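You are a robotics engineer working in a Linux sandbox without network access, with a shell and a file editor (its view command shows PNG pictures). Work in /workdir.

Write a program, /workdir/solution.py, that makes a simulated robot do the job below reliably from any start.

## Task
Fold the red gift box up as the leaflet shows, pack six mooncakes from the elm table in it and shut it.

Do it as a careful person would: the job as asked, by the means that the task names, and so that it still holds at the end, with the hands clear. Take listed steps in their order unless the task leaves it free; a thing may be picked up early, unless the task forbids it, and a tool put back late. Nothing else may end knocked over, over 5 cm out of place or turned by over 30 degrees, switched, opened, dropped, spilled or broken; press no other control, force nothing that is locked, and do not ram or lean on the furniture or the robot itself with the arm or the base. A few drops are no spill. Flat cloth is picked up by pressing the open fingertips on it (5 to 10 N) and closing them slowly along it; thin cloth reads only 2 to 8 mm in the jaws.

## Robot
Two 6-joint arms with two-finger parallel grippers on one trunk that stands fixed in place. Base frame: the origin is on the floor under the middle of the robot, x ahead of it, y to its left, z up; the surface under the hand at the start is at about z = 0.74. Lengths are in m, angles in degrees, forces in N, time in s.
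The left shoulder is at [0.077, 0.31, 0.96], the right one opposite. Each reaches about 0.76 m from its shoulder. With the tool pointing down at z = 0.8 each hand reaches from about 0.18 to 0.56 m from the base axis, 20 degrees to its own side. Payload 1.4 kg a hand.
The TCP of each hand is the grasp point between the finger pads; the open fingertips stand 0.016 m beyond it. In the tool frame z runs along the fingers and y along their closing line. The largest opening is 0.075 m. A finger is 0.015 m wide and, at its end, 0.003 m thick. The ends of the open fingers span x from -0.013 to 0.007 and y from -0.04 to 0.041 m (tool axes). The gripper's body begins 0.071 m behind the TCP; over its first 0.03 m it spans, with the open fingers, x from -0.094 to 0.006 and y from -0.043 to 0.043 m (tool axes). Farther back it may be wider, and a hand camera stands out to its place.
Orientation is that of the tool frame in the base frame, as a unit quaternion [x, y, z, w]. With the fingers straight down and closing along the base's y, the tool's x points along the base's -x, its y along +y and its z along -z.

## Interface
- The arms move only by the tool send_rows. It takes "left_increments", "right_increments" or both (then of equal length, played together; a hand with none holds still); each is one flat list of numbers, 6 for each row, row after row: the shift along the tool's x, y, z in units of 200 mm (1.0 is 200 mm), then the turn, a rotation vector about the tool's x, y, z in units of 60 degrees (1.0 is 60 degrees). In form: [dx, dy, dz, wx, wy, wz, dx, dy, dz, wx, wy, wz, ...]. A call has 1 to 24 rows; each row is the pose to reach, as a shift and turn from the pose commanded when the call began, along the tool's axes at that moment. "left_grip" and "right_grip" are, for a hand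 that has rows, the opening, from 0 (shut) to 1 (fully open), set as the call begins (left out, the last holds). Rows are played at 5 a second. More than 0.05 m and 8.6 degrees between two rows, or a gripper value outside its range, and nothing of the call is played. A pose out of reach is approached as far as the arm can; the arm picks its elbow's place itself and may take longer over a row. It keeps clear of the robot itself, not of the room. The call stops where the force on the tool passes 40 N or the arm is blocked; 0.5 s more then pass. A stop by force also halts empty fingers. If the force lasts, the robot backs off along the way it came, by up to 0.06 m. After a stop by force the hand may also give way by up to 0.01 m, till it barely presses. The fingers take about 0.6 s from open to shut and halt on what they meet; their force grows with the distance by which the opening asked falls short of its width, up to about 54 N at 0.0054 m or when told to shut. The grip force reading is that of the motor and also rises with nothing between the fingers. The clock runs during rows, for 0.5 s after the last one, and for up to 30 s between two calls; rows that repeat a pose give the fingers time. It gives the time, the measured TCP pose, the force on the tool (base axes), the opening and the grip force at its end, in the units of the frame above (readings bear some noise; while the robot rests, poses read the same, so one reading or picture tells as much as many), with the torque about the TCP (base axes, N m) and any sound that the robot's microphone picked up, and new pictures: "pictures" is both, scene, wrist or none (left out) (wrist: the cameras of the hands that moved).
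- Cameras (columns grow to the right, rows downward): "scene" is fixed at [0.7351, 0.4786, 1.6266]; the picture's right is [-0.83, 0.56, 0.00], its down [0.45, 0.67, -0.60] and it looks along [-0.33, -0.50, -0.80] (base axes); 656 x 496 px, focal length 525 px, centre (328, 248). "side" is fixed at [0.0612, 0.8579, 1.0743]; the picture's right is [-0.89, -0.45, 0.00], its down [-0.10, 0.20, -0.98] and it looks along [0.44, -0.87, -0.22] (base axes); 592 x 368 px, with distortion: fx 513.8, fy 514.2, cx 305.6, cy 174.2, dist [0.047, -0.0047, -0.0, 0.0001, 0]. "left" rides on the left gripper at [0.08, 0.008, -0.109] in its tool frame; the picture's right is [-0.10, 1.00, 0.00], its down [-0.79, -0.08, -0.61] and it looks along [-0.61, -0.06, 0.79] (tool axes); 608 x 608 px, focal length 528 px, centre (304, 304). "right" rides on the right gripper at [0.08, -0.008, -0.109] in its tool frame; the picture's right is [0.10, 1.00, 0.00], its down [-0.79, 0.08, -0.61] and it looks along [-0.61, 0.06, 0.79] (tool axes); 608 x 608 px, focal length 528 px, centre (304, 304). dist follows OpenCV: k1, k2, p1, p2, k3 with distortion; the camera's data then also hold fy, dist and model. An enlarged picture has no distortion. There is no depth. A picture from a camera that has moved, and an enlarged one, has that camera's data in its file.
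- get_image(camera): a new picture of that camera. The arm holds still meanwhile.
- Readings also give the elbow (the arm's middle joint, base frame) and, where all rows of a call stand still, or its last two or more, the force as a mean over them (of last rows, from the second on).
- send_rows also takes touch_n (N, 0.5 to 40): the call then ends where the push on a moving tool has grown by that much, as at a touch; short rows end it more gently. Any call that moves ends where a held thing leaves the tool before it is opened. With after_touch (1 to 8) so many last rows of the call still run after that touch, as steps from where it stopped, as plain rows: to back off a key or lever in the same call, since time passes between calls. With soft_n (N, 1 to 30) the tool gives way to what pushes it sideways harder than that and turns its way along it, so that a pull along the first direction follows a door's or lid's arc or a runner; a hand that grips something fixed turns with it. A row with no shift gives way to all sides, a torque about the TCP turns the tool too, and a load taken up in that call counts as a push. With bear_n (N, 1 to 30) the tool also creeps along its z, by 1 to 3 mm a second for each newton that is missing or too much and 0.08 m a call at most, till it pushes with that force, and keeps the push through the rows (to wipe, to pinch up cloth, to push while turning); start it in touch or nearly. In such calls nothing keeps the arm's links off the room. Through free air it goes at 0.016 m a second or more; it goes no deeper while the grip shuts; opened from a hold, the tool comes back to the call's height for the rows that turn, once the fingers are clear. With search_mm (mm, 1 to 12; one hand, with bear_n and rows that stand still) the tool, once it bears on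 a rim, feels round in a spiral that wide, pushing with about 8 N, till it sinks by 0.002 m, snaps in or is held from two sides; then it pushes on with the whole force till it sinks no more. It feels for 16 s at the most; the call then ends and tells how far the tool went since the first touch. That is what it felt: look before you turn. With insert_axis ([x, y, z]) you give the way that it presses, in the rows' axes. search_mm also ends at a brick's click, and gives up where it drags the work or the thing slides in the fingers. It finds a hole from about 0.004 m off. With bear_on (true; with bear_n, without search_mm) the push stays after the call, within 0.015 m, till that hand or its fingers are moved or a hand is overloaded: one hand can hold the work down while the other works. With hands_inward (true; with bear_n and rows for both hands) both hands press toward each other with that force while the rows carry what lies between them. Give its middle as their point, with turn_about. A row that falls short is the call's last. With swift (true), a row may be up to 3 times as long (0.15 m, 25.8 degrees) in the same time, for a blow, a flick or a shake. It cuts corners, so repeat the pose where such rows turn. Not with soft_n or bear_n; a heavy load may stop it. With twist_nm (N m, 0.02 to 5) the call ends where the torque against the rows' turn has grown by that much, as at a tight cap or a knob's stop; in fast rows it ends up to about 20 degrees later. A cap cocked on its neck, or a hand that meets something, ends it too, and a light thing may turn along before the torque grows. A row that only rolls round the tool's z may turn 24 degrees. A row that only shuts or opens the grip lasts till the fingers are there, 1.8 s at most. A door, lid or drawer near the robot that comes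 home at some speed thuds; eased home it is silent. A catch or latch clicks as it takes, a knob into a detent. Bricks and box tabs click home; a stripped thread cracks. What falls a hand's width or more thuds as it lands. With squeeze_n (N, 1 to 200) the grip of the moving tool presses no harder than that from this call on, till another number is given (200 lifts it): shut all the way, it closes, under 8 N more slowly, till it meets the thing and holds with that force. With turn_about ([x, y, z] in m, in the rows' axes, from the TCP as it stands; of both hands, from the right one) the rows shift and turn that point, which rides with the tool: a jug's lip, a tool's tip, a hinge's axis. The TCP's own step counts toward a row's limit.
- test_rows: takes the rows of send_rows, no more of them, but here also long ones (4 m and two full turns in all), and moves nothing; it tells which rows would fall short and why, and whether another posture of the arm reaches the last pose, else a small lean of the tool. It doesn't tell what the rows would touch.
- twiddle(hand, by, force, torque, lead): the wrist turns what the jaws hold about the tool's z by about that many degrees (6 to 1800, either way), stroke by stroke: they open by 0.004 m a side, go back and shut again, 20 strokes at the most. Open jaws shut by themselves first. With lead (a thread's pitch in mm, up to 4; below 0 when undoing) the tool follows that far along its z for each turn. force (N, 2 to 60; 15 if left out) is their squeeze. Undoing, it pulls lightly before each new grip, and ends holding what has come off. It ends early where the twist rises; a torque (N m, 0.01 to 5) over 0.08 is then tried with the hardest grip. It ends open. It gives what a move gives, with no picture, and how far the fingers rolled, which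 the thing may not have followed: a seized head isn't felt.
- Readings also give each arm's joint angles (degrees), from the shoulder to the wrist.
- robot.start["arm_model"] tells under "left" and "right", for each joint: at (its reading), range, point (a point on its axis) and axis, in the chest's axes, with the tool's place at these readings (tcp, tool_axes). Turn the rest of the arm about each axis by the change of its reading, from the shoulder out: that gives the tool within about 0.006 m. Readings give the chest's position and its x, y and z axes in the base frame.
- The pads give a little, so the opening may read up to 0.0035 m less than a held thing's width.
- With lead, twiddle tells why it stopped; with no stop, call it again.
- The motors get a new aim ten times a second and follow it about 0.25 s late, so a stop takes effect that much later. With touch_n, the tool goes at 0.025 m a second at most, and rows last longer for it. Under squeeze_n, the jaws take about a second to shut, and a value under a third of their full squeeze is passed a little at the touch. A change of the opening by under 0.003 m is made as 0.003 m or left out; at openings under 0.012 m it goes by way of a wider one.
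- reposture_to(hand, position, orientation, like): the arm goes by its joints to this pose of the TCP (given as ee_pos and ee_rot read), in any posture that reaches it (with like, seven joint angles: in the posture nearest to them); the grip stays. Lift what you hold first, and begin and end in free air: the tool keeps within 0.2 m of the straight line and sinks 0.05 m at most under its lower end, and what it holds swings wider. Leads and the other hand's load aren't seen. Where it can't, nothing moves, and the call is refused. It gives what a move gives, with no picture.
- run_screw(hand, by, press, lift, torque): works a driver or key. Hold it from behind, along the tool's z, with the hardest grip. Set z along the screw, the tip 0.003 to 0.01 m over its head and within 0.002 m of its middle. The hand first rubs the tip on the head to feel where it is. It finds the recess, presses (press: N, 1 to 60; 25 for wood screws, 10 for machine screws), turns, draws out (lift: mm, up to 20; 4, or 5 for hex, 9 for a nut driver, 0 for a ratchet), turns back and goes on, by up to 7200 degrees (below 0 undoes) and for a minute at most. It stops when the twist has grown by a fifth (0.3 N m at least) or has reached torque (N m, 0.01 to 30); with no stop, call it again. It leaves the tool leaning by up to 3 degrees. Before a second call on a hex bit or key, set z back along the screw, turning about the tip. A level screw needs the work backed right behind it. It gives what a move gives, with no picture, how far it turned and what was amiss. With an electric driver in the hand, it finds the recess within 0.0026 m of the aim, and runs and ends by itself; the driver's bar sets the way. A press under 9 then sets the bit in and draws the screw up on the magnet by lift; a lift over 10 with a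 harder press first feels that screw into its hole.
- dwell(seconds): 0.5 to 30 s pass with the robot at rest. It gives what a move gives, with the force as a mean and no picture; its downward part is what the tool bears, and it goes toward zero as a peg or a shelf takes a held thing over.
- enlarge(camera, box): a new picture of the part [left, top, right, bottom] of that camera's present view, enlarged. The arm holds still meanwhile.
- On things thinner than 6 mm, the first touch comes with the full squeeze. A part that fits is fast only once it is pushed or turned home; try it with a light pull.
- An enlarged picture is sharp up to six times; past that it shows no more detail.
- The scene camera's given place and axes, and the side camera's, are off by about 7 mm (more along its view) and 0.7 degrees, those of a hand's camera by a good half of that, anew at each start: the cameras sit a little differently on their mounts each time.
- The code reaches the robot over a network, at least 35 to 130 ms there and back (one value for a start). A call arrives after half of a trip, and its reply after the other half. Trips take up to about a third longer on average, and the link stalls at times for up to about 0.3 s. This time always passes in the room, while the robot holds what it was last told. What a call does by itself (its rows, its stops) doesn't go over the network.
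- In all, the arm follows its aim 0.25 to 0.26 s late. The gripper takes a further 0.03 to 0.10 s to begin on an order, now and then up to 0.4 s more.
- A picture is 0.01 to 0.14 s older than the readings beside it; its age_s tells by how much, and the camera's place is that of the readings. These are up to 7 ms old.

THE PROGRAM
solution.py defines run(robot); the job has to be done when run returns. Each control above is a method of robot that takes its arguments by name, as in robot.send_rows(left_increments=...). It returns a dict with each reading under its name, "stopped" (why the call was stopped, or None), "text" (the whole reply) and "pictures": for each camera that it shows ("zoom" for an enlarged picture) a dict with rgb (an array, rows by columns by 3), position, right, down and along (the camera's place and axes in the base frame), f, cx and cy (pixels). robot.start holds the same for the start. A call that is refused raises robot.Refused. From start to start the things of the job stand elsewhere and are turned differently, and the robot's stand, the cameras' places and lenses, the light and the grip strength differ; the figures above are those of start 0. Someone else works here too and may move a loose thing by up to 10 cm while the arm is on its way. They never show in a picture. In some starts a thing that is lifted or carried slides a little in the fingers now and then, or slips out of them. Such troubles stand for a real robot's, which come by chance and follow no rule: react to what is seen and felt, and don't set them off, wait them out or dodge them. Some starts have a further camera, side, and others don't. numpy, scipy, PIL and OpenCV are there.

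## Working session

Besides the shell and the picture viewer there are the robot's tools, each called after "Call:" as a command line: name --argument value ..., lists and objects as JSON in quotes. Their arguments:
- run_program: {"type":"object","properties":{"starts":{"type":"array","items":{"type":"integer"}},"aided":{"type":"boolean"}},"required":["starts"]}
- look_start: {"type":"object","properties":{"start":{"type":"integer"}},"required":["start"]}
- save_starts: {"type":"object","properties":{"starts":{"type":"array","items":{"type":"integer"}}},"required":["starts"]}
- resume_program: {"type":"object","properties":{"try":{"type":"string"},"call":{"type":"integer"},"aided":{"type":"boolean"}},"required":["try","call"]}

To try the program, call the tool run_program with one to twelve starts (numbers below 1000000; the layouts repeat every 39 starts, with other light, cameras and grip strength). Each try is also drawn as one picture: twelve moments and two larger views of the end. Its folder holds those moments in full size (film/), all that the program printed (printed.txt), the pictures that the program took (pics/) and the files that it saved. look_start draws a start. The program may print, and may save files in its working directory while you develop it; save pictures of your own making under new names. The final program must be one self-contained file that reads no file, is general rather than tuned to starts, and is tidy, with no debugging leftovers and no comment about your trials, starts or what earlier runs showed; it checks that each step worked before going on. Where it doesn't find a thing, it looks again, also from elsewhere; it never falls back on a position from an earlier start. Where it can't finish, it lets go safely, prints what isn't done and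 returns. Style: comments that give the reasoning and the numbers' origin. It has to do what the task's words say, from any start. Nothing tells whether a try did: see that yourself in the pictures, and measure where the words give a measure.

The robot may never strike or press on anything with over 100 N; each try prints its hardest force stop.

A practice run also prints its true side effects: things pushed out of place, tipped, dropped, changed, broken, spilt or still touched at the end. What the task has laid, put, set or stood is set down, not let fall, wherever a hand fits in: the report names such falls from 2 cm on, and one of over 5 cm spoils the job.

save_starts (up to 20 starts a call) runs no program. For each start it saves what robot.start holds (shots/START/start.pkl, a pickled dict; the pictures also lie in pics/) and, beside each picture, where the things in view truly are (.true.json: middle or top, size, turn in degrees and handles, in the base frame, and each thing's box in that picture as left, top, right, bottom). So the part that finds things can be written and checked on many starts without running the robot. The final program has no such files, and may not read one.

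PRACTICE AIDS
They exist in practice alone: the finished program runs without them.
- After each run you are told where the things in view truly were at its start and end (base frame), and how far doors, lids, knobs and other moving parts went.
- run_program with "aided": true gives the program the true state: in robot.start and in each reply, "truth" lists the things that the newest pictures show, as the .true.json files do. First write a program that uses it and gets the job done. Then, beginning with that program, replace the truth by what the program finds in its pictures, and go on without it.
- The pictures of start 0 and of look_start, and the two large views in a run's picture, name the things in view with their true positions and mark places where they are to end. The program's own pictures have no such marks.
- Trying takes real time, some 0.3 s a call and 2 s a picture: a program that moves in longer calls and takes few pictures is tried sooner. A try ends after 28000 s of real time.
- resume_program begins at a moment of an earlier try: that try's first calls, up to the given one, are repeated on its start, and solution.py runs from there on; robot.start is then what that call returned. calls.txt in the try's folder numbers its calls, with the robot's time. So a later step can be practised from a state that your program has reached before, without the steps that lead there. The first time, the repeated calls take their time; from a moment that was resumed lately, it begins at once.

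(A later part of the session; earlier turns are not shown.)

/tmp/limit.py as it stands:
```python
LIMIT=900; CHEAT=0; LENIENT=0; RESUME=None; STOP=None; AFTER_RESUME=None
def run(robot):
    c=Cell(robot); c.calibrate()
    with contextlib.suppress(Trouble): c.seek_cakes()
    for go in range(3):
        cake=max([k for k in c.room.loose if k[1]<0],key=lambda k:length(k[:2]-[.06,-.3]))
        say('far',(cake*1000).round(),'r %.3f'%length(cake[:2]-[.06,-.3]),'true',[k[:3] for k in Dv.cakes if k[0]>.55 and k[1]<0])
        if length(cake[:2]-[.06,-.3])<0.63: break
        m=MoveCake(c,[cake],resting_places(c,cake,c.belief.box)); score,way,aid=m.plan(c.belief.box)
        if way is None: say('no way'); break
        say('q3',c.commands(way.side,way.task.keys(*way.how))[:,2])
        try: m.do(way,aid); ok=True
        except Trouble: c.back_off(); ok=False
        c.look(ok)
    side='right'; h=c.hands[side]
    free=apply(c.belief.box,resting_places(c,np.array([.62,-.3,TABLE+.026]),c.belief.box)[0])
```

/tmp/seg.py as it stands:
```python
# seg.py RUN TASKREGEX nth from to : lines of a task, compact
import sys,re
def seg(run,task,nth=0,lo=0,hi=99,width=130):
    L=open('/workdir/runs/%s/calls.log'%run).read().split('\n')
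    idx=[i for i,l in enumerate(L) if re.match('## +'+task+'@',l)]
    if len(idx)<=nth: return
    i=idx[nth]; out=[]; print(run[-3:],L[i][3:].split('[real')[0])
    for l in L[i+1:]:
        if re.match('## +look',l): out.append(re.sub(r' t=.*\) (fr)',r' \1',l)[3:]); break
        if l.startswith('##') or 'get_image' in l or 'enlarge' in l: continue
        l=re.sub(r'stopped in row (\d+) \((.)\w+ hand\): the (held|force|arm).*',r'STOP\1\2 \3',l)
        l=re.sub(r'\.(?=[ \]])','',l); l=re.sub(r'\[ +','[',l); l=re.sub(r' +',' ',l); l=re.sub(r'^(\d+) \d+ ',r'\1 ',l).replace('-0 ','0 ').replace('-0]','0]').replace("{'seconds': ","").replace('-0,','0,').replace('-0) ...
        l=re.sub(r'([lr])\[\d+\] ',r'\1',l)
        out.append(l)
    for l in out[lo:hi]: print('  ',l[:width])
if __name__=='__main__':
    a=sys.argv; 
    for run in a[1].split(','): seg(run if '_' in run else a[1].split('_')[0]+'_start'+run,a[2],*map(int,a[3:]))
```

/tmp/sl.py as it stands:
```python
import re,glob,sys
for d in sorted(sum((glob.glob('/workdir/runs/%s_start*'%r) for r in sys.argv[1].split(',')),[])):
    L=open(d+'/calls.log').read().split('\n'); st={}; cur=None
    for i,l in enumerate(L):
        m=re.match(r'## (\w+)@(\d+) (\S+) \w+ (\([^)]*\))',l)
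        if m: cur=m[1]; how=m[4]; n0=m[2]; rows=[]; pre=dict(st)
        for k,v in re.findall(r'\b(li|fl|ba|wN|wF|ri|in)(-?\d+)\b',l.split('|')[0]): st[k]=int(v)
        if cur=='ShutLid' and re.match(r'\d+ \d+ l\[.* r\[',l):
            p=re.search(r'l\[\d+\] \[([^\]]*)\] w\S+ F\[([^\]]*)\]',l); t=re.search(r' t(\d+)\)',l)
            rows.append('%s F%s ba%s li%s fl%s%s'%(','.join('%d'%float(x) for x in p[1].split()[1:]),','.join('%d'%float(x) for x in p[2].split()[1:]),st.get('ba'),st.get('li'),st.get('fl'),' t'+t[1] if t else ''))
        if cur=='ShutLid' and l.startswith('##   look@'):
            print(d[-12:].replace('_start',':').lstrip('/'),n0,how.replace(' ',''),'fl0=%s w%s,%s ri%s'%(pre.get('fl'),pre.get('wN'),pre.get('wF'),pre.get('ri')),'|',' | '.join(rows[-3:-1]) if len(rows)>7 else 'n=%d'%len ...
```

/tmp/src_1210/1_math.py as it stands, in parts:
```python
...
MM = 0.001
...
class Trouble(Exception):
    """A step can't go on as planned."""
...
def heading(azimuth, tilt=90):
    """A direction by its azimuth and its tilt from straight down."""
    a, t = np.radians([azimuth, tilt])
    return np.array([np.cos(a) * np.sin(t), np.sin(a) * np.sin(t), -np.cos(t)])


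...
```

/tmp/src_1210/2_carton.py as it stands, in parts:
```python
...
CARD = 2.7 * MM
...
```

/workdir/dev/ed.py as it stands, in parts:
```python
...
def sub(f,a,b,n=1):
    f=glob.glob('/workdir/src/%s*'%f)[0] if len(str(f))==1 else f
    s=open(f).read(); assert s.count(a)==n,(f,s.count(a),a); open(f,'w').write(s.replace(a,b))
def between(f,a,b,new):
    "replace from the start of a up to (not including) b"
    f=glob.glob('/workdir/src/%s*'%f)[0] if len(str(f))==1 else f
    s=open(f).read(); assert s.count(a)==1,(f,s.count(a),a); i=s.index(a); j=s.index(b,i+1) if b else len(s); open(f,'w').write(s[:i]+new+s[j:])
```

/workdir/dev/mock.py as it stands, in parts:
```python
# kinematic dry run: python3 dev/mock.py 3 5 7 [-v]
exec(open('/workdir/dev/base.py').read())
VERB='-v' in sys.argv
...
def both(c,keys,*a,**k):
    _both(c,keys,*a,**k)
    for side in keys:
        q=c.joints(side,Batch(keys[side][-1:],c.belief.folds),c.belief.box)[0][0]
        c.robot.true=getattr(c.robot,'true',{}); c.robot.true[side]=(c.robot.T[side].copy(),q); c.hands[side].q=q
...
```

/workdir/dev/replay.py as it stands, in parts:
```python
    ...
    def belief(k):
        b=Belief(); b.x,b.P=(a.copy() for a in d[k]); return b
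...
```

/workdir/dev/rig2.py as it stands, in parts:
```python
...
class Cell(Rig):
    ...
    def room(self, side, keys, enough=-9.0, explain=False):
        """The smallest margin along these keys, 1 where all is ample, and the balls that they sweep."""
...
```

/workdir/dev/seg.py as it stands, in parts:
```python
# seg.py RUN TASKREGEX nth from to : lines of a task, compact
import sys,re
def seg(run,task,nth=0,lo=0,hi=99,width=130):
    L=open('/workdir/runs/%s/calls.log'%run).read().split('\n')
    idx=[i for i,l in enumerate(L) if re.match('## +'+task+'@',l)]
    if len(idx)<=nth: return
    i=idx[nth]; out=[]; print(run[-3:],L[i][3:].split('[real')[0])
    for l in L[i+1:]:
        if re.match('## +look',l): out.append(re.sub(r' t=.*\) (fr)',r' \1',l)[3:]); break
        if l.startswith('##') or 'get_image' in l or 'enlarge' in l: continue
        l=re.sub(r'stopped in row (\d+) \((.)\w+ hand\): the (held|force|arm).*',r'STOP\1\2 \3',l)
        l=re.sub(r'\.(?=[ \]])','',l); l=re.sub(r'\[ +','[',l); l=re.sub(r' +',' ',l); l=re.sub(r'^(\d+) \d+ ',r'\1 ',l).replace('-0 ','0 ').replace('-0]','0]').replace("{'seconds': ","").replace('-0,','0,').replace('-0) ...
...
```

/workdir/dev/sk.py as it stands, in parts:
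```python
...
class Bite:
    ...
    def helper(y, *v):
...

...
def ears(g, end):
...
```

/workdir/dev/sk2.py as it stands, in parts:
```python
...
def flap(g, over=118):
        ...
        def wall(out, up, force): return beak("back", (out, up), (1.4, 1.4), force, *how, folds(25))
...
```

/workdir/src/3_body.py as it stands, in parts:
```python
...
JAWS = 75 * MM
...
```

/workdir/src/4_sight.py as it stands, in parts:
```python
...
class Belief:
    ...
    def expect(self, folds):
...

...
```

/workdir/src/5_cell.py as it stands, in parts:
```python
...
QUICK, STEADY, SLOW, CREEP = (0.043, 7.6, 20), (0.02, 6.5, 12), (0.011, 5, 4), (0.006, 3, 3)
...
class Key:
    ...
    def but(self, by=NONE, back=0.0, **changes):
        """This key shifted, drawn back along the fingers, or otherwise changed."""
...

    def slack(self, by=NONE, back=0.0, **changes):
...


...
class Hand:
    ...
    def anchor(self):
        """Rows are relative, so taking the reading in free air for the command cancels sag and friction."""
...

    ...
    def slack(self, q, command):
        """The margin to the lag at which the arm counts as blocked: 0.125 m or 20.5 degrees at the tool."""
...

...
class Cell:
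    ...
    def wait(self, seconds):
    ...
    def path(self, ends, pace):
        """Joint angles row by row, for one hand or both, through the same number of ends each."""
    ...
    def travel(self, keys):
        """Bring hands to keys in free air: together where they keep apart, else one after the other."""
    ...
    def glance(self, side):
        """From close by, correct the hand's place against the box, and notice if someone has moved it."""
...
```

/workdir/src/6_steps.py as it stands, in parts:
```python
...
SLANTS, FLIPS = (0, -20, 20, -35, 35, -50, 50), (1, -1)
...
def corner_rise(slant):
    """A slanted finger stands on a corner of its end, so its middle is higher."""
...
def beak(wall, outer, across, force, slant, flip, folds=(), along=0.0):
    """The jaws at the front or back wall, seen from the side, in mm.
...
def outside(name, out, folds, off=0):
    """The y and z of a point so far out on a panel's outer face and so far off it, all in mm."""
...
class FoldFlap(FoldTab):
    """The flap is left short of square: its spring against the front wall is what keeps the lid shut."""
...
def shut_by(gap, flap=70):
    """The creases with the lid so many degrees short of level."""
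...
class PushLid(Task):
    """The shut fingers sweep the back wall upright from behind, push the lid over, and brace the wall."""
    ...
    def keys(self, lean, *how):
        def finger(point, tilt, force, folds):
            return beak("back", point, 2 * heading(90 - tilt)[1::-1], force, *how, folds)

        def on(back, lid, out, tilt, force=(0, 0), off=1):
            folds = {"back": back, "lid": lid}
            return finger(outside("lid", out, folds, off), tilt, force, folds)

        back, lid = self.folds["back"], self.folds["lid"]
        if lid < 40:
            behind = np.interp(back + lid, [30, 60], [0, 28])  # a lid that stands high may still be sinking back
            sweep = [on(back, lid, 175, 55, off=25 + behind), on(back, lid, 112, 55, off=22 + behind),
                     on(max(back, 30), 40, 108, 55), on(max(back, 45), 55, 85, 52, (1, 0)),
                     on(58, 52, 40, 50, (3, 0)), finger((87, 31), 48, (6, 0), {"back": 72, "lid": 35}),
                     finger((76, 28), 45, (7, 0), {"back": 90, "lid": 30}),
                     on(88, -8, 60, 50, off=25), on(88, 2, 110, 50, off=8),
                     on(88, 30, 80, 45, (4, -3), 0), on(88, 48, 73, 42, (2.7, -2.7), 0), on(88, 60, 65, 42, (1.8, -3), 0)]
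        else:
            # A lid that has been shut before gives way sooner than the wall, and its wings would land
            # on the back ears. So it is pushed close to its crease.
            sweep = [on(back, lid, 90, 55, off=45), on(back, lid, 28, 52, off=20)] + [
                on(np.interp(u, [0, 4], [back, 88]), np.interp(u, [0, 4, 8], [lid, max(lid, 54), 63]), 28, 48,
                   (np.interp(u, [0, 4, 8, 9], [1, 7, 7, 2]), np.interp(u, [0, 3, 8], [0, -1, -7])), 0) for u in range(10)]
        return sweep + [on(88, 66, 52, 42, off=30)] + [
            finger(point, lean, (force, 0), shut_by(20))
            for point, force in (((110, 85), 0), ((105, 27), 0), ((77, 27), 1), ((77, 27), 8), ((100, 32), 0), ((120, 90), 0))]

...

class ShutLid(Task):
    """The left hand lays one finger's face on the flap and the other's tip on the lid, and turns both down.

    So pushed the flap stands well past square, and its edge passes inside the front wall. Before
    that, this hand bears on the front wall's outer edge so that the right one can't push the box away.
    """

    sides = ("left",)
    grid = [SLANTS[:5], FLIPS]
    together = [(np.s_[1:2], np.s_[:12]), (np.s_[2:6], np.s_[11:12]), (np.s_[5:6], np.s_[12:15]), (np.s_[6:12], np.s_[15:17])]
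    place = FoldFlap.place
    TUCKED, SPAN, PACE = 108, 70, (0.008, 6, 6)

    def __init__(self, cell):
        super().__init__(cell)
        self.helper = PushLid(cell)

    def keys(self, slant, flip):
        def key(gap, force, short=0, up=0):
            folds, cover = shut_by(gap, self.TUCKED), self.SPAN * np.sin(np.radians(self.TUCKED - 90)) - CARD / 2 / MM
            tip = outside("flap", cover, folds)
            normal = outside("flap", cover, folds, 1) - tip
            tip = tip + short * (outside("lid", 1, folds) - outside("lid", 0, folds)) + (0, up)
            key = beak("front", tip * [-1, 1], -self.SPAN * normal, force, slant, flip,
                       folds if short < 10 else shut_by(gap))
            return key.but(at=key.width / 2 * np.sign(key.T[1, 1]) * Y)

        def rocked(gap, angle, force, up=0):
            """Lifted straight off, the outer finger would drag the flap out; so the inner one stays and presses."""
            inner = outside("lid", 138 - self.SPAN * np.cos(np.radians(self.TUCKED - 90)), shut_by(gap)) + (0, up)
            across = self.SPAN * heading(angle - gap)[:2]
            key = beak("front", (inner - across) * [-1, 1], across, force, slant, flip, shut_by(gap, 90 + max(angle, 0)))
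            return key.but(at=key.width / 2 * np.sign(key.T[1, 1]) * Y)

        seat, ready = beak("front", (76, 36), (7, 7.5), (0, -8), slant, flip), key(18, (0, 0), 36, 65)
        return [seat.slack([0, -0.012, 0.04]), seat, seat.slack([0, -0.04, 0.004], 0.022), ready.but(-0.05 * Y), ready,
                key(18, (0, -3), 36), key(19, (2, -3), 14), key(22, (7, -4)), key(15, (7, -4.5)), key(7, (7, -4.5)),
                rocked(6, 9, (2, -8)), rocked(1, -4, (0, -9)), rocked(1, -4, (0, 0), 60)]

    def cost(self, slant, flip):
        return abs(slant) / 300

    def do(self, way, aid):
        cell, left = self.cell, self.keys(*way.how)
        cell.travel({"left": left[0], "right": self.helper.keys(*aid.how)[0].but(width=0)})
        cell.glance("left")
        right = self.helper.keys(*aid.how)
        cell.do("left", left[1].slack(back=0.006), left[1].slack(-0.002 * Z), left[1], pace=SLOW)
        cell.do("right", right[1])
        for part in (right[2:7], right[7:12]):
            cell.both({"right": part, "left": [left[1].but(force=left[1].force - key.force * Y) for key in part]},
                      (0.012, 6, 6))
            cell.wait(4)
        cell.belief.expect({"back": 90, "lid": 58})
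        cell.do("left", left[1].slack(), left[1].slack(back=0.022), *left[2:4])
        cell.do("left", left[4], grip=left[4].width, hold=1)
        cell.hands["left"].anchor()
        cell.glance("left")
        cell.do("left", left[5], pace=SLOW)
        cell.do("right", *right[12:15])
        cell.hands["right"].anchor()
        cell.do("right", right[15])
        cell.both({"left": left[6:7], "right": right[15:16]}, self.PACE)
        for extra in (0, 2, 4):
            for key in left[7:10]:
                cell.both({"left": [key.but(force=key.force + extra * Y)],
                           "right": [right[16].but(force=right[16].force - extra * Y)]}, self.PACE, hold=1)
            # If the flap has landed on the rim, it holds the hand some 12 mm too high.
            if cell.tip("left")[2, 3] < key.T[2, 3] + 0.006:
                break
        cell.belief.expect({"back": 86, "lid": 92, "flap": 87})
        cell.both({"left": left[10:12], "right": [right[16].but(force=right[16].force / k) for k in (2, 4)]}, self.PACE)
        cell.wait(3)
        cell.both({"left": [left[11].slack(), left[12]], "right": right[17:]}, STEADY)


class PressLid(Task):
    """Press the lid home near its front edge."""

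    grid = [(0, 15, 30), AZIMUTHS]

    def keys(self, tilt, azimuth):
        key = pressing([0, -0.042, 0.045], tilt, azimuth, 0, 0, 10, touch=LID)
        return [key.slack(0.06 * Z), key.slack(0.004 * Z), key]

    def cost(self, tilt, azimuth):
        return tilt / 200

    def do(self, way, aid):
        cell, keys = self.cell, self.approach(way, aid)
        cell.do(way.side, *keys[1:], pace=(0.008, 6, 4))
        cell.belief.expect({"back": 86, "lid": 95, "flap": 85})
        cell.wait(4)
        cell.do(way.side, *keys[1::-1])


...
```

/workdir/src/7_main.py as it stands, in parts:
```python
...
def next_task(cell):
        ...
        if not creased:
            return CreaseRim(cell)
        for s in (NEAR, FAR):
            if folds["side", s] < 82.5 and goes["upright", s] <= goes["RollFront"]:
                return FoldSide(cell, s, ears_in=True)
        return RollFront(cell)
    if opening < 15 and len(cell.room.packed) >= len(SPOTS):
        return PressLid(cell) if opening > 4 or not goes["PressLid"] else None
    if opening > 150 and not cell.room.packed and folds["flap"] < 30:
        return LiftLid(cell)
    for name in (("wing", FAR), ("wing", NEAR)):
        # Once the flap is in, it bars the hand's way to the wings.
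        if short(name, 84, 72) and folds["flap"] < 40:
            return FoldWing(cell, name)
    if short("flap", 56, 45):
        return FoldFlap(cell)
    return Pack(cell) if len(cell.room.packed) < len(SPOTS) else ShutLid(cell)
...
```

```bash
cd /workdir; python3 dev/seg.py 107_start130 ShutLid 1 0 40 230; python3 dev/seg.py 107_start130 ShutLid 3 0 40 230; python3 dev/seg.py 107_start131 ShutLid 1 0 14 230; python3 dev/seg.py 107_start131 ShutLid 4 0 14 230; sed -n 120,160p dev/harness.py
```

```text
130 ShutLid@477 0.50 left (35, -1) (55, 20, 1)  
   478 l[0 -85 84] w10.4 F[0 0 0] r[-1 119 135] w0.0 F[1 0 1] B(-10,-6,0) li55 
   480 l[0 -75 40] w10.9 F[0 -1 8] B(-10,-7,0) ri82 
   481 r[0 110 72] w0.0 F[0 1 1] B(-10,-6,0) ri84 in94 ba51 
   482 l[2 -66 42] w9.9 F[-1 -4 6] r[-1 38 69] w0.0 F[1 1 1] B(-8,0,1) li71 ba83 
   483 dwell 4} fr91 ri85 in94 ba83 li71 fl70 feN90 feF90
   484 l[2 -69 40] w10.1 F[-2 -1 7] r[-4 39 59] w0.0 F[0 -2 5] B(-8,0,1) fl69 li78 
   485 dwell 4} fr89 ri85 in94 ba85 li78 fl69 feN90 feF90
   486 l[1 -105 139] w9.6 F[-2 -1 -1] B(-8,0,1) li83 ba86 fl66 
   487 l[1 -55 142] w69.7 F[1 -2 0] B(-8,0,1) 
   489 dwell 3.5} ri85 ba86 li83 fl66 sF89 beN89 beF89 wF88
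   491 dwell 3.5} ri85 ba86 li83 fl66 sF89 beN89 beF89 wF88
   492 l[1 -56 142] w74.6 F[0 0 0] B(-8,0,1) 
   493 l[35 -55 188] w74.6 F[-1 0 -1] B(-8,0,1) 
   494 r[-4 38 62] w23.9 F[2 1 2] B(-8,0,1) li86 fl55 
   495 r[-20 83 90] w23.9 F[2 2 0] B(-8,0,1) li59 ba58 beN87 
   496 l[201 -136 241] w74.6 F[0 0 1] r[76 346 241] w74.9 F[0 0 0] B(-8,0,1) 
     look@499 fr89 ri85 in94 ba58 li59 fl57 sN89 sF89 feN90 feF90 beN87 beF88 wN88 wF88 | err(10,6,-0.5) ri-5 in+5  cakes 0+6
130 ShutLid@521 0.41 left (35, -1) (55, 0, 1)  
   522 l[-2 -84 83] w10.4 F[-1 1 -1] r[-1 115 135] w0.0 F[0 1 1] B(-10,-5,0) 
   524 l[2 -75 40] w10.9 F[0 -2 7] B(-10,-5,0) 
   525 r[1 108 70] w0.0 F[1 1 1] B(-10,-5,0) ba52 
   526 l[6 -63 41] w10.1 F[-1 -3 6] r[1 38 72] w0.0 F[-2 -1 -1] B(-9,2,0) li69 ba83 
   527 dwell 4} fr91 ri88 in91 ba83 li69 fl57 feN90 feF90
   528 l[5 -67 40] w10.4 F[0 -1 8] r[0 42 58] w0.0 F[-3 -2 4] B(-9,2,0) li78 ba85 
   529 dwell 4} fr89 ri88 in91 ba85 li78 fl56 feN90 feF90
   530 l[2 -105 139] w9.9 F[0 0 -1] B(-9,2,0) li84 beN89 
   531 l[2 -54 144] w69.9 F[-1 0 0] B(-9,2,0) 
   533 l[13 -61 67] w69.9 F[0 0 1] B(-9,2,0) 
   534 r[1 104 28] w0.0 F[1 1 0] B(-9,2,0) 
   535 r[3 77 27] w0.0 F[1 2 2] B(-9,-6,1) ba87 
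   536 l[10 -33 64] w70.2 F[2 -1 2] r[3 77 27] w0.0 F[1 3 1] B(-9,-6,1) fl61 li82 
   537 l[8 -23 66] w70.5 F[2 -7 3] r[2 76 27] w0.0 F[0 8 0] B(-9,-6,1) fl65 
   538 l[9 -26 57] w70.5 F[1 -5 5] r[2 75 27] w0.0 F[1 7 -1] B(-9,-6,1) li88 fl41 
   539 l[8 -27 55] w70.5 F[7 -5 18] r[2 75 27] w0.0 F[1 7 0] B(-9,-6,1) li92 fl5 
   540 l[6 30 73] w69.9 F[-1 0 0] r[-1 55 45] w0.0 F[-1 1 -1] B(-10,-24,1) ba90 li73 fl27 wF88 
   541 l[7 26 64] w69.9 F[0 0 1] r[-1 55 45] w0.0 F[-1 1 -1] B(-10,-24,1) li84 
   542 l[6 24 62] w69.7 F[1 0 9] r[0 54 45] w0.0 F[-1 1 -1] B(-10,-24,1) li90 
   543 l[6 42 75] w69.9 F[1 -2 0] r[1 48 52] w0.0 F[0 0 -1] B(-10,-24,1) ba84 li75 
   544 l[5 38 68] w69.9 F[-1 1 1] r[0 47 52] w0.0 F[0 -1 0] B(-10,-24,1) li84 
   545 l[6 34 64] w69.7 F[1 -1 7] r[0 47 53] w0.0 F[0 0 -1] B(-10,-24,1) ba87 li90 
   546 l[4 -23 46] w69.7 F[1 2 7] r[0 68 35] w0.0 F[-1 0 0] B(-10,-80,2) ba91 li87 
   547 dwell 3} ri88 ba91 li87 sN89 beN90 beF90 wN88 wF88
   548 l[0 -28 107] w69.9 F[0 1 -1] r[0 118 88] w0.0 F[-1 -1 -2] B(-10,-80,2) li65 ba76 
   549 l[193 -162 238] w74.9 F[-1 -1 1] r[87 326 239] w74.9 F[0 0 0] B(-9,-80,1) li55 
     look@552 fr89 ri88 in91 ba76 li55 fl28 sN89 sF89 feN90 feF90 beN88 beF88 wN88 wF88 | err(10,6,0.2) ri-8 in+8 STALE? ba=53 VISION FAIL cakes 0+6
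131 ShutLid@490 0.53 left (0, -1) (55, -35, 1)  
   491 l[-3 -87 80] w10.3 F[0 0 0] r[-3 136 137] w0.0 F[1 1 1] B(-15,0,0) 
   493 l[-1 -76 38] w10.7 F[0 -2 8] B(-15,-1,0) 
   494 r[1 115 66] w0.0 F[-1 0 0] B(-15,-1,0) ba50 beN87 
   495 l[0 -67 40] w10.4 F[-1 -3 6] r[17 35 68] w0.0 F[0 2 0] B(-12,5,-2) li66 ba90 
   496 dwell 4} fr91 ri79 in100 ba90 li66 fl71 feN90 feF90
   497 l[-2 -71 38] w10.7 F[3 1 7] r[16 40 59] w0.0 F[2 1 8] B(-12,5,-2) fl65 li78 ba85 beN89 
   498 dwell 4} fr89 ri79 in100 ba85 li78 fl64 feF90 beN89
   499 l[-1 -108 137] w10.3 F[-3 1 0] B(-12,5,-2) li83 ba90 fl58 
   500 l[-3 -57 141] w69.8 F[2 -1 -1] B(-12,5,-2) 
   502 l[5 -61 68] w69.8 F[3 0 0] B(-12,7,0) 
   503 r[5 106 32] w0.0 F[1 1 2] B(-12,7,0) li79 
   504 r[-1 78 26] w0.0 F[1 2 -2] B(-13,-1,0) li76 
   505 l[2 -33 67] w69.8 F[-3 1 1] r[-1 78 26] w0.0 F[0 3 -1] B(-13,-2,0) fl70 li74 
   506 l[2 -18 68] w70.5 F[0 -7 3] r[-1 75 27] w0.0 F[0 9 1] B(-13,-4,0) ba84 li76 fl105 
131 ShutLid@565 0.47 left (0, -1) (55, -35, 1)  
   566 l[-1 -82 83] w10.0 F[0 0 0] r[-3 123 137] w0.0 F[0 0 0] B(-14,-2,0) li51 
   568 l[-1 -76 38] w10.5 F[1 -1 9] B(-14,-3,0) 
   569 r[-1 112 70] w0.0 F[0 1 1] B(-14,-3,0) ba51 beN87 
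   570 l[0 -67 40] w10.1 F[0 -4 5] r[11 36 73] w0.0 F[1 1 1] B(-13,3,-1) li66 ba86 
   571 dwell 4} fr91 ri81 in98 ba86 li66 fl71 feN90 feF90
   572 l[-1 -70 38] w10.5 F[-1 -1 8] r[12 39 60] w0.0 F[1 -2 5] B(-13,3,-1) fl70 li78 beN89 
   573 dwell 4} fr89 ri81 in98 ba85 li78 fl70 feF90 beN89
   574 l[0 -108 136] w10.0 F[3 -1 -1] B(-13,3,-1) li83 ba88 fl58 
   575 l[0 -57 139] w69.8 F[1 -2 -1] B(-13,3,-1) 
   577 l[2 -59 72] w69.8 F[-1 0 0] B(-13,5,0) 
   578 r[1 105 30] w0.0 F[1 1 3] B(-13,5,0) li78 
   579 r[-2 79 29] w0.0 F[2 2 2] B(-13,-2,0) li75 
   580 l[1 -33 70] w69.9 F[1 -2 0] r[-2 79 29] w0.0 F[0 2 0] B(-13,-2,0) fl71 li73 
   581 l[1 -16 70] w70.5 F[2 -7 3] r[-1 75 30] w0.0 F[1 7 1] B(-13,-6,0) ba84 fl108 
    c.hands={s:Hand(s,Chain(start["arm_model"][s],chest),start) for s in SIDES}
    for s in SIDES: vars(c.hands[s]).update(cp['hands'][s])
    c.belief,c.room=Belief(),Room(); c.belief.x,c.belief.P=cp['x'],cp['P']; vars(c.belief).update(cp.get('belief',{})); vars(c.room).update(cp['room']); vars(c).update(cp['rest']); c.scene=View(cp['scene'],c.hands,'scene')
    Cell.calibrate=lambda c:None
    if AFTER_RESUME: AFTER_RESUME(c)
Cell.__init__=cinit
_run=run
def run(robot):
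    try: _run(robot); say('END')
    except SystemExit: pass
    except Exception: say(traceback.format_exc()); raise
    finally: say('[sim %.0f calls %d real %.0f cpu %.0f rss %d]'%(Dv.t,Dv.n,time.time()-Dv.t0,time.process_time(),__import__('resource').getrusage(0).ru_maxrss//1024))
```

```bash
cd /workdir; sed -e 's/rows\[-3:-1\]/rows[4:-3]+rows[-3:-3]/' /tmp/sl.py > /tmp/sl2.py; python3 /tmp/sl2.py 100,103,107 | sed 's/ w[0-9]*,[0-9]* ri[0-9]*//' | cut -c1-230 | grep -v "103:117"
```

```text
100:63 518 (35,-1) fl0=71 | -106,143 F0,-1 ba91 li58 fl71 | -33,66 F-2,1 ba91 li77 fl71 | -24,68 F-8,3 ba89 li78 fl73 | -27,64 F-6,9 ba89 li80 fl70 | -32,60 F-8,14 ba89 li80 fl73 | -15,72 F-11,3 ba85 li77 fl105 | -19,61 F-9,5 ba85
100:64 492 (35,-1) fl0=71 | -34,68 F-2,2 ba91 li74 fl71 | -19,70 F-7,4 ba86 li76 fl102 | -22,58 F-6,6 ba86 li84 fl102 | -24,45 F-5,4 ba86 li90 fl102 => li94 OK
100:67 439 (35,-1) fl0=69 | -108,140 F0,-1 ba91 li58 fl69 | -34,69 F-2,2 ba91 li74 fl69 | -20,70 F-7,4 ba86 li77 fl100 | -22,58 F-6,4 ba86 li84 fl100 | -24,45 F-6,5 ba86 li91 fl100 => li94 OK
100:68 478 (35,-1) fl0=70 | -106,141 F1,0 ba91 li57 fl70 | -35,66 F-4,2 ba91 li75 fl70 | -22,68 F-8,5 ba87 li77 fl99 | -24,56 F-6,5 ba87 li84 fl99 | -26,44 F-6,6 ba87 li91 fl99 => li55 -
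100:68 505 (35,-1) fl0=70 | -23,68 F-9,6 ba85 li80 fl96 | -26,57 F-8,5 ba85 li85 fl96 | -28,44 F-7,7 ba85 li91 fl98 => li65 -
100:68 530 (35,-1) fl0=70 | -22,67 F-8,4 ba86 li81 fl94 | -25,57 F-6,4 ba86 li85 fl94 | -27,44 F-6,9 ba86 li91 fl97 => li95 OK
100:70 420 (35,-1) fl0=70 | -35,68 F-2,2 ba91 li74 fl70 | -20,70 F-7,5 ba86 li77 fl101 | -23,58 F-6,6 ba86 li83 fl101 | -25,44 F-6,4 ba86 li90 fl101 => li94 OK
100:72 480 (35,-1) fl0=69 | -33,69 F-2,2 ba91 li74 fl69 | -18,71 F-8,5 ba85 li78 fl100 | -21,60 F-7,5 ba85 li84 fl100 | -23,46 F-7,5 ba87 li91 fl100 => li94 OK
100:76 440 (35,-1) fl0=69 | -107,139 F-1,0 ba91 li56 fl69 | -34,69 F-2,2 ba91 li74 fl69 | -19,70 F-6,4 ba86 li76 fl101 | -21,59 F-6,5 ba86 li83 fl101 | -23,45 F-7,5 ba86 li90 fl101 => li94 OK
100:77 445 (35,-1) fl0=70 | -33,67 F-2,1 ba91 li75 fl70 | -19,69 F-7,5 ba87 li75 fl101 | -21,57 F-6,6 ba87 li83 fl101 | -23,44 F-7,5 ba87 li91 fl101 => li94 OK
100:92 534 (0,-1) fl0=71 | -73,38 F-3,8 ba91 li62 fl71 | -36,67 F-3,2 ba91 li73 fl73 | -21,68 F-7,3 ba88 li73 fl106 | -24,58 F-6,4 ba88 li79 fl106 | -25,43 F-6,5 ba88 li87 fl106 => li82 -
103:118 492 (35,-1) fl0=71 | -109,142 F-1,-1 ba91 li56 fl71 | -33,68 F-1,1 ba91 li74 fl71 | -19,70 F-8,3 ba86 li78 fl99 | -21,59 F-6,4 ba86 li84 fl99 | -23,45 F-5,8 ba86 li91 fl99 => li94 OK
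103:119 569 (35,-1) fl0=70 | -33,67 F-2,1 ba91 li75 fl70 | -19,70 F-7,4 ba86 li78 fl99 | -21,59 F-6,6 ba86 li84 fl99 | -23,46 F-6,5 ba86 li91 fl99 => li93 OK
103:120 458 (0,-1) fl0=70 | -34,69 F-2,1 ba90 li73 fl72 | -19,70 F-8,4 ba85 li76 fl104 | -22,60 F-7,5 ba85 li82 fl104 | -24,45 F-6,3 ba86 li89 fl104 => li82 -
103:121 443 (35,-1) fl0=70 | -108,141 F0,1 ba91 li56 fl70 | -34,67 F-1,2 ba91 li76 fl70 | -20,69 F-7,5 ba86 li78 fl99 | -22,58 F-7,5 ba86 li85 fl99 | -24,45 F-5,8 ba86 li91 fl99 => li94 OK
103:122 505 (35,-1) fl0=70 | -12,96 F-2,6 ba88 li45 fl82 | 6,95 F-6,9 ba85 li42 fl94 | 1,86 F-6,10 ba83 li51 fl94 | 4,92 F0,1 ba83 li51 fl82 | 1,85 F-5,20 ba83 li53 fl79 | 17,98 F-6,8 ba66 li57 fl79 | 17,94 F-5,14 ba64 li62 fl85 |
103:123 536 (35,-1) fl0=70 | -34,68 F-2,2 ba91 li76 fl70 | -19,70 F-7,5 ba85 li78 fl100 | -23,59 F-6,5 ba85 li84 fl100 | -25,45 F-7,6 ba87 li91 fl100 => li94 OK
103:124 512 (35,-1) fl0=70 | -35,68 F-2,2 ba91 li74 fl70 | -21,70 F-7,4 ba86 li78 fl99 | -23,59 F-7,5 ba86 li84 fl99 | -24,45 F-6,5 ba86 li91 fl99 => li94 OK
103:64 629 (35,-1) fl0=70 | -34,68 F-2,1 ba91 li75 fl72 | -19,69 F-7,3 ba85 li78 fl100 | -23,58 F-6,3 ba85 li84 fl100 | -24,44 F-7,5 ba87 li90 fl100 => li94 OK
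103:65 496 (35,-1) fl0=70 | -35,67 F-2,2 ba91 li75 fl70 | -21,70 F-5,5 ba87 li75 fl99 | -24,58 F-8,6 ba87 li84 fl99 | -25,45 F-6,6 ba87 li91 fl99 => li94 OK
107:126 498 (0,-1) fl0=71 | -74,39 F-2,7 ba91 li59 fl71 | -36,68 F-2,1 ba91 li73 fl75 | -20,69 F-5,4 ba84 li76 fl106 | -23,58 F-6,4 ba84 li81 fl106 | -25,44 F-9,5 ba86 li88 fl106 => li47 -
107:126 525 (0,-1) fl0=71 | -18,67 F-7,2 ba85 li78 fl104 | -21,56 F-5,4 ba85 li83 fl104 | -23,42 F-6,5 ba87 li90 fl104 => li93 OK
107:127 510 (35,-1) fl0=70 | -34,66 F0,1 ba91 li76 fl70 | -24,68 F-7,3 ba86 li80 fl75 | -27,65 F-6,9 ba86 li80 fl75 | -31,61 F-9,17 ba86 li80 fl77 | -15,76 F-9,5 ba84 li73 fl110 | -19,65 F-10,8 ba84 li78 fl110 | -22,51 F-8,6 ba86 
107:127 539 (35,-1) fl0=71 | n=4 => li50 -
107:127 572 (35,-1) fl0=57 | -31,64 F-2,2 ba88 li82 fl64 | -22,66 F-6,3 ba86 li82 fl68 | -27,63 F-5,10 ba86 li82 fl68 | -33,59 F-7,14 ba86 li82 fl68 | -18,70 F-9,3 ba86 li79 fl97 | -22,58 F-8,4 ba86 li84 fl97 | -24,46 F-8,6 ba86 l
107:127 601 (35,-1) fl0=71 | -21,67 F-8,3 ba87 li81 fl91 | -24,55 F-6,5 ba87 li86 fl91 | -25,46 F-5,9 ba87 li91 fl95 => li96 OK
107:128 456 (0,-1) fl0=71 | -72,39 F-2,8 ba91 li60 fl71 | -104,138 F0,0 ba91 li62 fl71 | -35,67 F-2,1 ba91 li74 fl73 | -20,69 F-8,3 ba88 li74 fl105 | -23,59 F-5,5 ba88 li79 fl105 | -24,43 F-6,5 ba88 li88 fl105 => li83 -
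107:130 451 (35,-1) fl0=70 | -32,67 F1,1 ba91 li76 fl70 | -18,69 F-7,2 ba85 li80 fl98 | -21,57 F-5,4 ba85 li86 fl98 | -22,45 F-4,7 ba85 li92 fl100 => li65 -
107:130 477 (35,-1) fl0=70 | n=4 => li59 -
107:130 499 (35,-1) fl0=57 | n=4 => li56 -
107:130 521 (35,-1) fl0=56 | -23,66 F-7,3 ba87 li82 fl65 | -26,57 F-5,5 ba87 li88 fl41 | -27,55 F-5,18 ba87 li92 fl5 | 30,73 F0,0 ba90 li73 fl27 | 26,64 F0,1 ba90 li84 fl27 | 24,62 F0,9 ba90 li90 fl27 | 42,75 F-2,0 ba84 li75 fl27 
107:131 463 (0,-1) fl0=71 | -73,39 F-4,8 ba91 li59 fl71 | -36,68 F-2,1 ba91 li72 fl71 | -20,69 F-6,3 ba86 li74 fl106 | -23,58 F-4,4 ba86 li81 fl106 | -25,43 F-6,3 ba86 li89 fl106 => li47 -
107:131 490 (0,-1) fl0=71 | -18,68 F-7,3 ba84 li76 fl105 | -22,57 F-6,3 ba84 li81 fl105 | -24,43 F-5,3 ba86 li89 fl105 => li49 -
107:131 515 (0,-1) fl0=71 | -17,69 F-7,3 ba84 li74 fl106 | -20,58 F-5,3 ba84 li80 fl106 | -22,44 F-5,4 ba86 li88 fl106 => li50 -
107:131 540 (0,-1) fl0=71 | -16,69 F-7,3 ba84 li75 fl106 | -20,57 F-6,4 ba84 li81 fl106 | -22,43 F-6,3 ba86 li88 fl106 => li65 -
107:131 565 (0,-1) fl0=71 | -16,70 F-7,3 ba84 li73 fl108 | -20,59 F-6,5 ba84 li79 fl108 | -23,45 F-6,4 ba86 li86 fl108 => li65 -
107:131 590 (0,-1) fl0=71 | -17,68 F-7,3 ba84 li75 fl107 | -21,58 F-7,3 ba84 li80 fl107 | -23,44 F-6,3 ba86 li87 fl107 => li65 -
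107:131 615 (0,-1) fl0=71 | -18,66 F-7,2 ba85 li77 fl104 | -21,55 F-6,5 ba85 li83 fl104 | -23,41 F-6,3 ba86 li90 fl104 => li84 -
107:132 449 (35,-1) fl0=70 | -107,141 F0,-1 ba91 li58 fl70 | -33,68 F-1,2 ba91 li76 fl70 | -19,69 F-7,4 ba85 li80 fl97 | -22,58 F-7,5 ba85 li86 fl97 | -23,47 F-5,8 ba85 li91 fl98 => li55 -
107:132 476 (35,-1) fl0=70 | n=4 => li56 -
107:132 498 (35,-1) fl0=56 | -24,67 F-8,3 ba86 li81 fl69 | -27,65 F-5,11 ba86 li81 fl69 | -32,60 F-7,15 ba86 li81 fl69 | -18,72 F-9,2 ba86 li78 fl101 | -22,60 F-9,4 ba86 li84 fl101 | -24,46 F-7,3 ba86 li90 fl101 => li95 OK
107:133 736 (35,-1) fl0=70 | -35,65 F-2,1 ba91 li75 fl70 | -20,69 F-7,4 ba86 li78 fl99 | -23,57 F-7,5 ba86 li84 fl99 | -25,44 F-6,8 ba86 li91 fl99 => li95 OK
107:134 525 (35,-1) fl0=70 | -107,141 F0,0 ba91 li56 fl70 | -34,69 F-1,1 ba91 li75 fl70 | -19,70 F-8,5 ba85 li79 fl99 | -22,60 F-6,4 ba85 li84 fl99 | -24,46 F-7,5 ba87 li91 fl99 => li94 OK
```

```bash
cd /workdir; cp -r src /tmp/src_1330; cat > /tmp/e1.py <<'EOF'
import sys; sys.path.insert(0,'/workdir/dev')
from ed import *
between(6,'''            # A lid that has been shut before gives way sooner''','''        return sweep + [on(88, 66, 52, 42, off=30)]''','''            # A lid that has been shut before gives way sooner than the wall, and its wings would land
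            # on the back ears. So it is pushed close to its crease, and more lightly once the wall stands.
            sweep = [on(back, lid, 90, 55, off=45), on(back, lid, 28, 52, off=20)] + [
                on(np.interp(u, [0, 4], [back, 88]), np.interp(u, [0, 4], [lid, 53]), 28, 48,
                   (np.interp(u, [0, 4, 6, 9], [1, 6, 5, 3]), np.interp(u, [0, 3, 9], [0, -1, -2.5])), 0) for u in range(10)]
''')
between(6,'class ShutLid(Task):','class PressLid(Task):','''class ShutLid(Task):
    """The left hand lays one finger's face on the flap and the other's tip on the lid, and turns both down.

    So pushed the flap stands well past square, and its edge passes inside the front wall. Before
    that, this hand bears on the front wall's outer edge so that the right one can't push the box away.
    """

    sides = ("left",)
    grid = [SLANTS[:5], FLIPS]
    together = [(np.s_[1:2], np.s_[:12]), (np.s_[2:6], np.s_[11:12]), (np.s_[5:6], np.s_[12:15]), (np.s_[6:13], np.s_[15:17])]
    place = FoldFlap.place
    TUCKED, SPAN, PACE = 109, 64, (0.008, 6, 6)
    ENTERED = 13  # with the lid so far open, the flap's edge is 8 mm inside and the fingertip 4 mm above the rim

    def __init__(self, cell):
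        super().__init__(cell)
        self.helper = PushLid(cell)

    def keys(self, slant, flip):
        def jaws(outer, across, force, folds):
            """The fingers bear on the card with their sides, whose corners lie lower than those of their ends."""
            key = beak("front", outer * [-1, 1], across, force, slant, flip, folds)
            return key.but(corner_rise(slant) * Z, at=key.width / 2 * np.sign(key.T[1, 1]) * Y)

        def tucking(gap, force, short=0, up=0):
            folds, cover = shut_by(gap, self.TUCKED), self.SPAN * np.sin(np.radians(self.TUCKED - 90)) - CARD / 2 / MM
            tip = outside("flap", cover, folds)
            normal = outside("flap", cover, folds, 1) - tip
            tip = tip + short * (outside("lid", 1, folds) - outside("lid", 0, folds)) + (0, up)
            return jaws(tip, -self.SPAN * normal, force, folds if short < 10 else shut_by(gap))

        def rocked(gap, angle, force, up=0):
            """The outer finger would drag the flap out again; so the jaws open, and only the inner one presses."""
            inner = outside("lid", 138 - self.SPAN * np.cos(np.radians(self.TUCKED - 90)), shut_by(gap)) + (0, up)
            across = JAWS / MM * heading(angle - gap)[:2]
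            return jaws(inner - across, across, (0, -force), shut_by(gap, 90 + max(angle, 0)))

        seat, ready = beak("front", (76, 36), (7, 7.5), (0, -8), slant, flip), tucking(21, (0, 0), 36, 60)
        return [seat.slack([0, -0.012, 0.04]), seat, seat.slack([0, -0.04, 0.004], 0.022), ready.but(-0.05 * Y), ready,
                tucking(21, (0, -3), 36), tucking(22, (2, -3), 14),
                tucking(23, (7, -4)), tucking(18, (7, -4)), tucking(self.ENTERED, (7, -4)),
                rocked(self.ENTERED - 1, 15, 5), rocked(7, 5, 8), rocked(1, -4, 9), rocked(1, -4, 0, 60)]

    def cost(self, slant, flip):
        return abs(slant) / 300

    def do(self, way, aid):
        cell, left = self.cell, self.keys(*way.how)
        cell.travel({"left": left[0], "right": self.helper.keys(*aid.how)[0].but(width=0)})
        cell.glance("left")
        right = self.helper.keys(*aid.how)
        cell.do("left", left[1].slack(back=0.006), left[1].slack(-0.002 * Z), left[1], pace=SLOW)
        cell.do("right", right[1])
        for part in (right[2:7], right[7:12]):
            cell.both({"right": part, "left": [left[1].but(force=left[1].force - key.force * Y) for key in part]},
                      (0.012, 6, 6))
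            cell.wait(4)
        cell.belief.expect({"back": 88, "lid": 60})
        cell.do("left", left[1].slack(), left[1].slack(back=0.022), *left[2:4])
        cell.do("left", left[4], grip=left[4].width, hold=1)
        cell.hands["left"].anchor()
        cell.glance("left")
        cell.do("left", left[5], pace=SLOW)
        cell.do("right", *right[12:15])
        cell.hands["right"].anchor()
        cell.do("right", right[15])
        cell.both({"left": left[6:7], "right": right[15:16]}, self.PACE)
        for extra in (0, 2, 4):
            for key in left[7:10]:
                cell.both({"left": [key.but(force=key.force + extra * Y)],
                           "right": [right[16].but(force=right[16].force - extra * Y)]}, self.PACE, hold=1)
            # If the flap has landed on the rim, it holds the hand some 8 mm too high.
            if cell.tip("left")[2, 3] < key.T[2, 3] + 0.004:
                break
        else:
            raise Trouble("the flap doesn't go in")
        cell.belief.expect({"back": 86, "lid": 92, "flap": 87})
        eased = right[16].but(force=right[16].force / 4)
        cell.both({"left": left[10:11], "right": [eased]}, self.PACE, 2, {"left": JAWS})
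        cell.both({"left": left[11:13], "right": [eased] * 2}, self.PACE)
        cell.wait(3)
        cell.both({"left": [left[12].slack(), left[13]], "right": right[17:]}, STEADY)


''')
sub(7,'''    if opening > 150 and not cell.room.packed and folds["flap"] < 30:''','''    if goes["ShutLid"]:
        # With the lid standing over the box, no hand can get round the wings or the flap.
        return ShutLid(cell)
    if opening > 150 and not cell.room.packed and folds["flap"] < 30:''',1)
EOF
python3 /tmp/e1.py; cat dev/ed.py; dev/b.sh 2500 'LENIENT=1' 'RESUME=("107_start131",463)' 'STOP=lambda s,d:d.steps>=3'; sed -n 575,592p src/6_steps.py
```

```text
import glob
def sub(f,a,b,n=1):
    f=glob.glob('/workdir/src/%s*'%f)[0] if len(str(f))==1 else f
    s=open(f).read(); assert s.count(a)==n,(f,s.count(a),a); open(f,'w').write(s.replace(a,b))
def between(f,a,b,new):
    "replace from the start of a up to (not including) b"
    f=glob.glob('/workdir/src/%s*'%f)[0] if len(str(f))==1 else f
    s=open(f).read(); assert s.count(a)==1,(f,s.count(a),a); i=s.index(a); j=s.index(b,i+1) if b else len(s); open(f,'w').write(s[:i]+new+s[j:])
        else:
            # A lid that has been shut before gives way sooner than the wall, and its wings would land
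            # on the back ears. So it is pushed close to its crease, and more lightly once the wall stands.
            sweep = [on(back, lid, 90, 55, off=45), on(back, lid, 28, 52, off=20)] + [
                on(np.interp(u, [0, 4], [back, 88]), np.interp(u, [0, 4], [lid, 53]), 28, 48,
                   (np.interp(u, [0, 4, 6, 9], [1, 6, 5, 3]), np.interp(u, [0, 3, 9], [0, -1, -2.5])), 0) for u in range(10)]
        return sweep + [on(88, 66, 52, 42, off=30)] + [
            finger(point, lean, (force, 0), shut_by(20))
            for point, force in (((110, 85), 0), ((105, 27), 0), ((77, 27), 1), ((77, 27), 8), ((100, 32), 0), ((120, 90), 0))]

    def cost(self, lean, slant, flip):
        return abs(slant) / 200


class ShutLid(Task):
    """The left hand lays one finger's face on the flap and the other's tip on the lid, and turns both down.

    So pushed the flap stands well past square, and its edge passes inside the front wall. Before
```

Call:
resume_program --try "107_start131" --call 463 --aided true

```text
start 131: the program ran to its end; ended at 978 s after 37 calls; force stops 0; side effects: none; picture: runs/111_start131/film.png
truly, at the start (base frame, m): red gift box middle [0.503, 0.068, 0.742], turned 170.0 degrees; mooncake middle [0.571, -0.279, 0.753], turned 38.0 degrees; red gift box inside top [0.503, 0.067, 0.743], turned 170.0 degrees; mooncake middle [0.431, -0.335, 0.753], turned -5.0 degrees; mooncake middle [0.604, 0.269, 0.753], turned 3.0 degrees; mooncake middle [0.354, -0.298, 0.753], turned -41.0 degrees; mooncake middle [0.406, 0.282, 0.753], turned -58.0 degrees; mooncake middle [0.505, 0.305, 0.753], turned -48.0 degrees; red gift box right lid wing middle [0.366, -0.098, 0.741], turned to 0.0 degrees (shut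 90.0, open 0.0); red gift box right side middle [0.387, 0.088, 0.742], turned to 0.0 degrees (shut 90.0, open 0.0); red gift box lid flap middle [0.458, -0.197, 0.741], turned to 0.0 degrees (shut 90.0, open 0.0); red gift box right front ear middle [0.404, 0.183, 0.741], turned to 0.0 degrees (shut 90.0, open 0.0); red gift box lid middle [0.472, -0.113, 0.741], turned to 0.0 degrees (shut 90.0, open 0.0); red gift box right back ear middle [0.372, -0.005, 0.742], turned to 0.0 degrees (shut 90.0, open 0.0); red gift box back wall middle [0.487, -0.025, 0.742], turned to -0.0 degrees (shut 90.0, open 0.0); red gift box front wall middle [0.519, 0.162, 0.742], turned to 0.0 degrees (shut 90.0, open 0.0)
truly, at the end (base frame, m): red gift box middle [0.431, 0.068, 0.741], turned -174.0 degrees; mooncake middle [0.499, 0.037, 0.756], turned -20.0 degrees; red gift box inside top [0.431, 0.067, 0.743], turned -174.0 degrees; mooncake middle [0.483, 0.097, 0.756], turned -118.0 degrees; mooncake middle [0.436, 0.035, 0.756], turned 54.0 degrees; mooncake middle [0.428, 0.09, 0.756], turned 90.0 degrees; mooncake middle [0.376, 0.03, 0.756], turned 106.0 degrees; mooncake middle [0.371, 0.085, 0.756], turned 70.0 degrees; red gift box wall top middle [0.423, 0.139, 0.783], turned to 78.8 degrees (shut 90.0, open 0.0); red gift box right front ear middle [0.353, 0.132, 0.762], turned to 89.5 degrees (shut 90.0, open 0.0); red gift box front wall middle [0.423, 0.142, 0.762], turned to 89.4 degrees (shut 90.0, open 0.0); red gift box inner wall middle [0.424, 0.135, 0.764], turned to 100.0 degrees (shut 90.0, open 0.0); red gift box lid flap middle [0.424, 0.131, 0.76], turned to 84.1 degrees (shut 90.0, open 0.0); red gift box left front ear middle [0.494, 0.146, 0.762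], turned to 89.5 degrees (shut 90.0, open 0.0); red gift box right side middle [0.334, 0.058, 0.762], turned to 89.6 degrees (shut 90.0, open 0.0); red gift box lid middle [0.431, 0.061, 0.779], turned to 95.4 degrees (shut 90.0, open 0.0)
truly, parts that move: red gift box right lid wing turns from 90 (shut) to 0 (open) degrees: 0 at the start, 0 to 148.2 on the way, 88.4 at the end; red gift box right side turns from 90 (shut) to 0 (open) degrees: 0 at the start, 0 to 144.6 on the way, 89.6 at the end; red gift box lid flap turns from 90 (shut) to 0 (open) degrees: 0 at the start, 0 to 120.6 on the way, 84.1 at the end; red gift box right front ear turns from 90 (shut) to 0 (open) degrees: 0 at the start, -19.3 to 145.3 on the way, 89.5 at the end; red gift box lid turns from 90 (shut) to 0 (open) degrees: 0 at the start, -1.4 to 95.5 on the way, 95.4 at the end; red gift box right back ear turns from 90 (shut) to 0 (open) degrees: 0 at the start, -19.7 to 146.6 on the way, 89.3 at the end; red gift box back wall turns from 90 (shut) to 0 (open) degrees: -0 at the start, -0.3 to 90.7 on the way, 86.8 at the end; red gift box front wall turns from 90 (shut) to 0 (open) degrees: 0 at the start, -0.6 to 91.1 on the way, 89.4 at the end
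```

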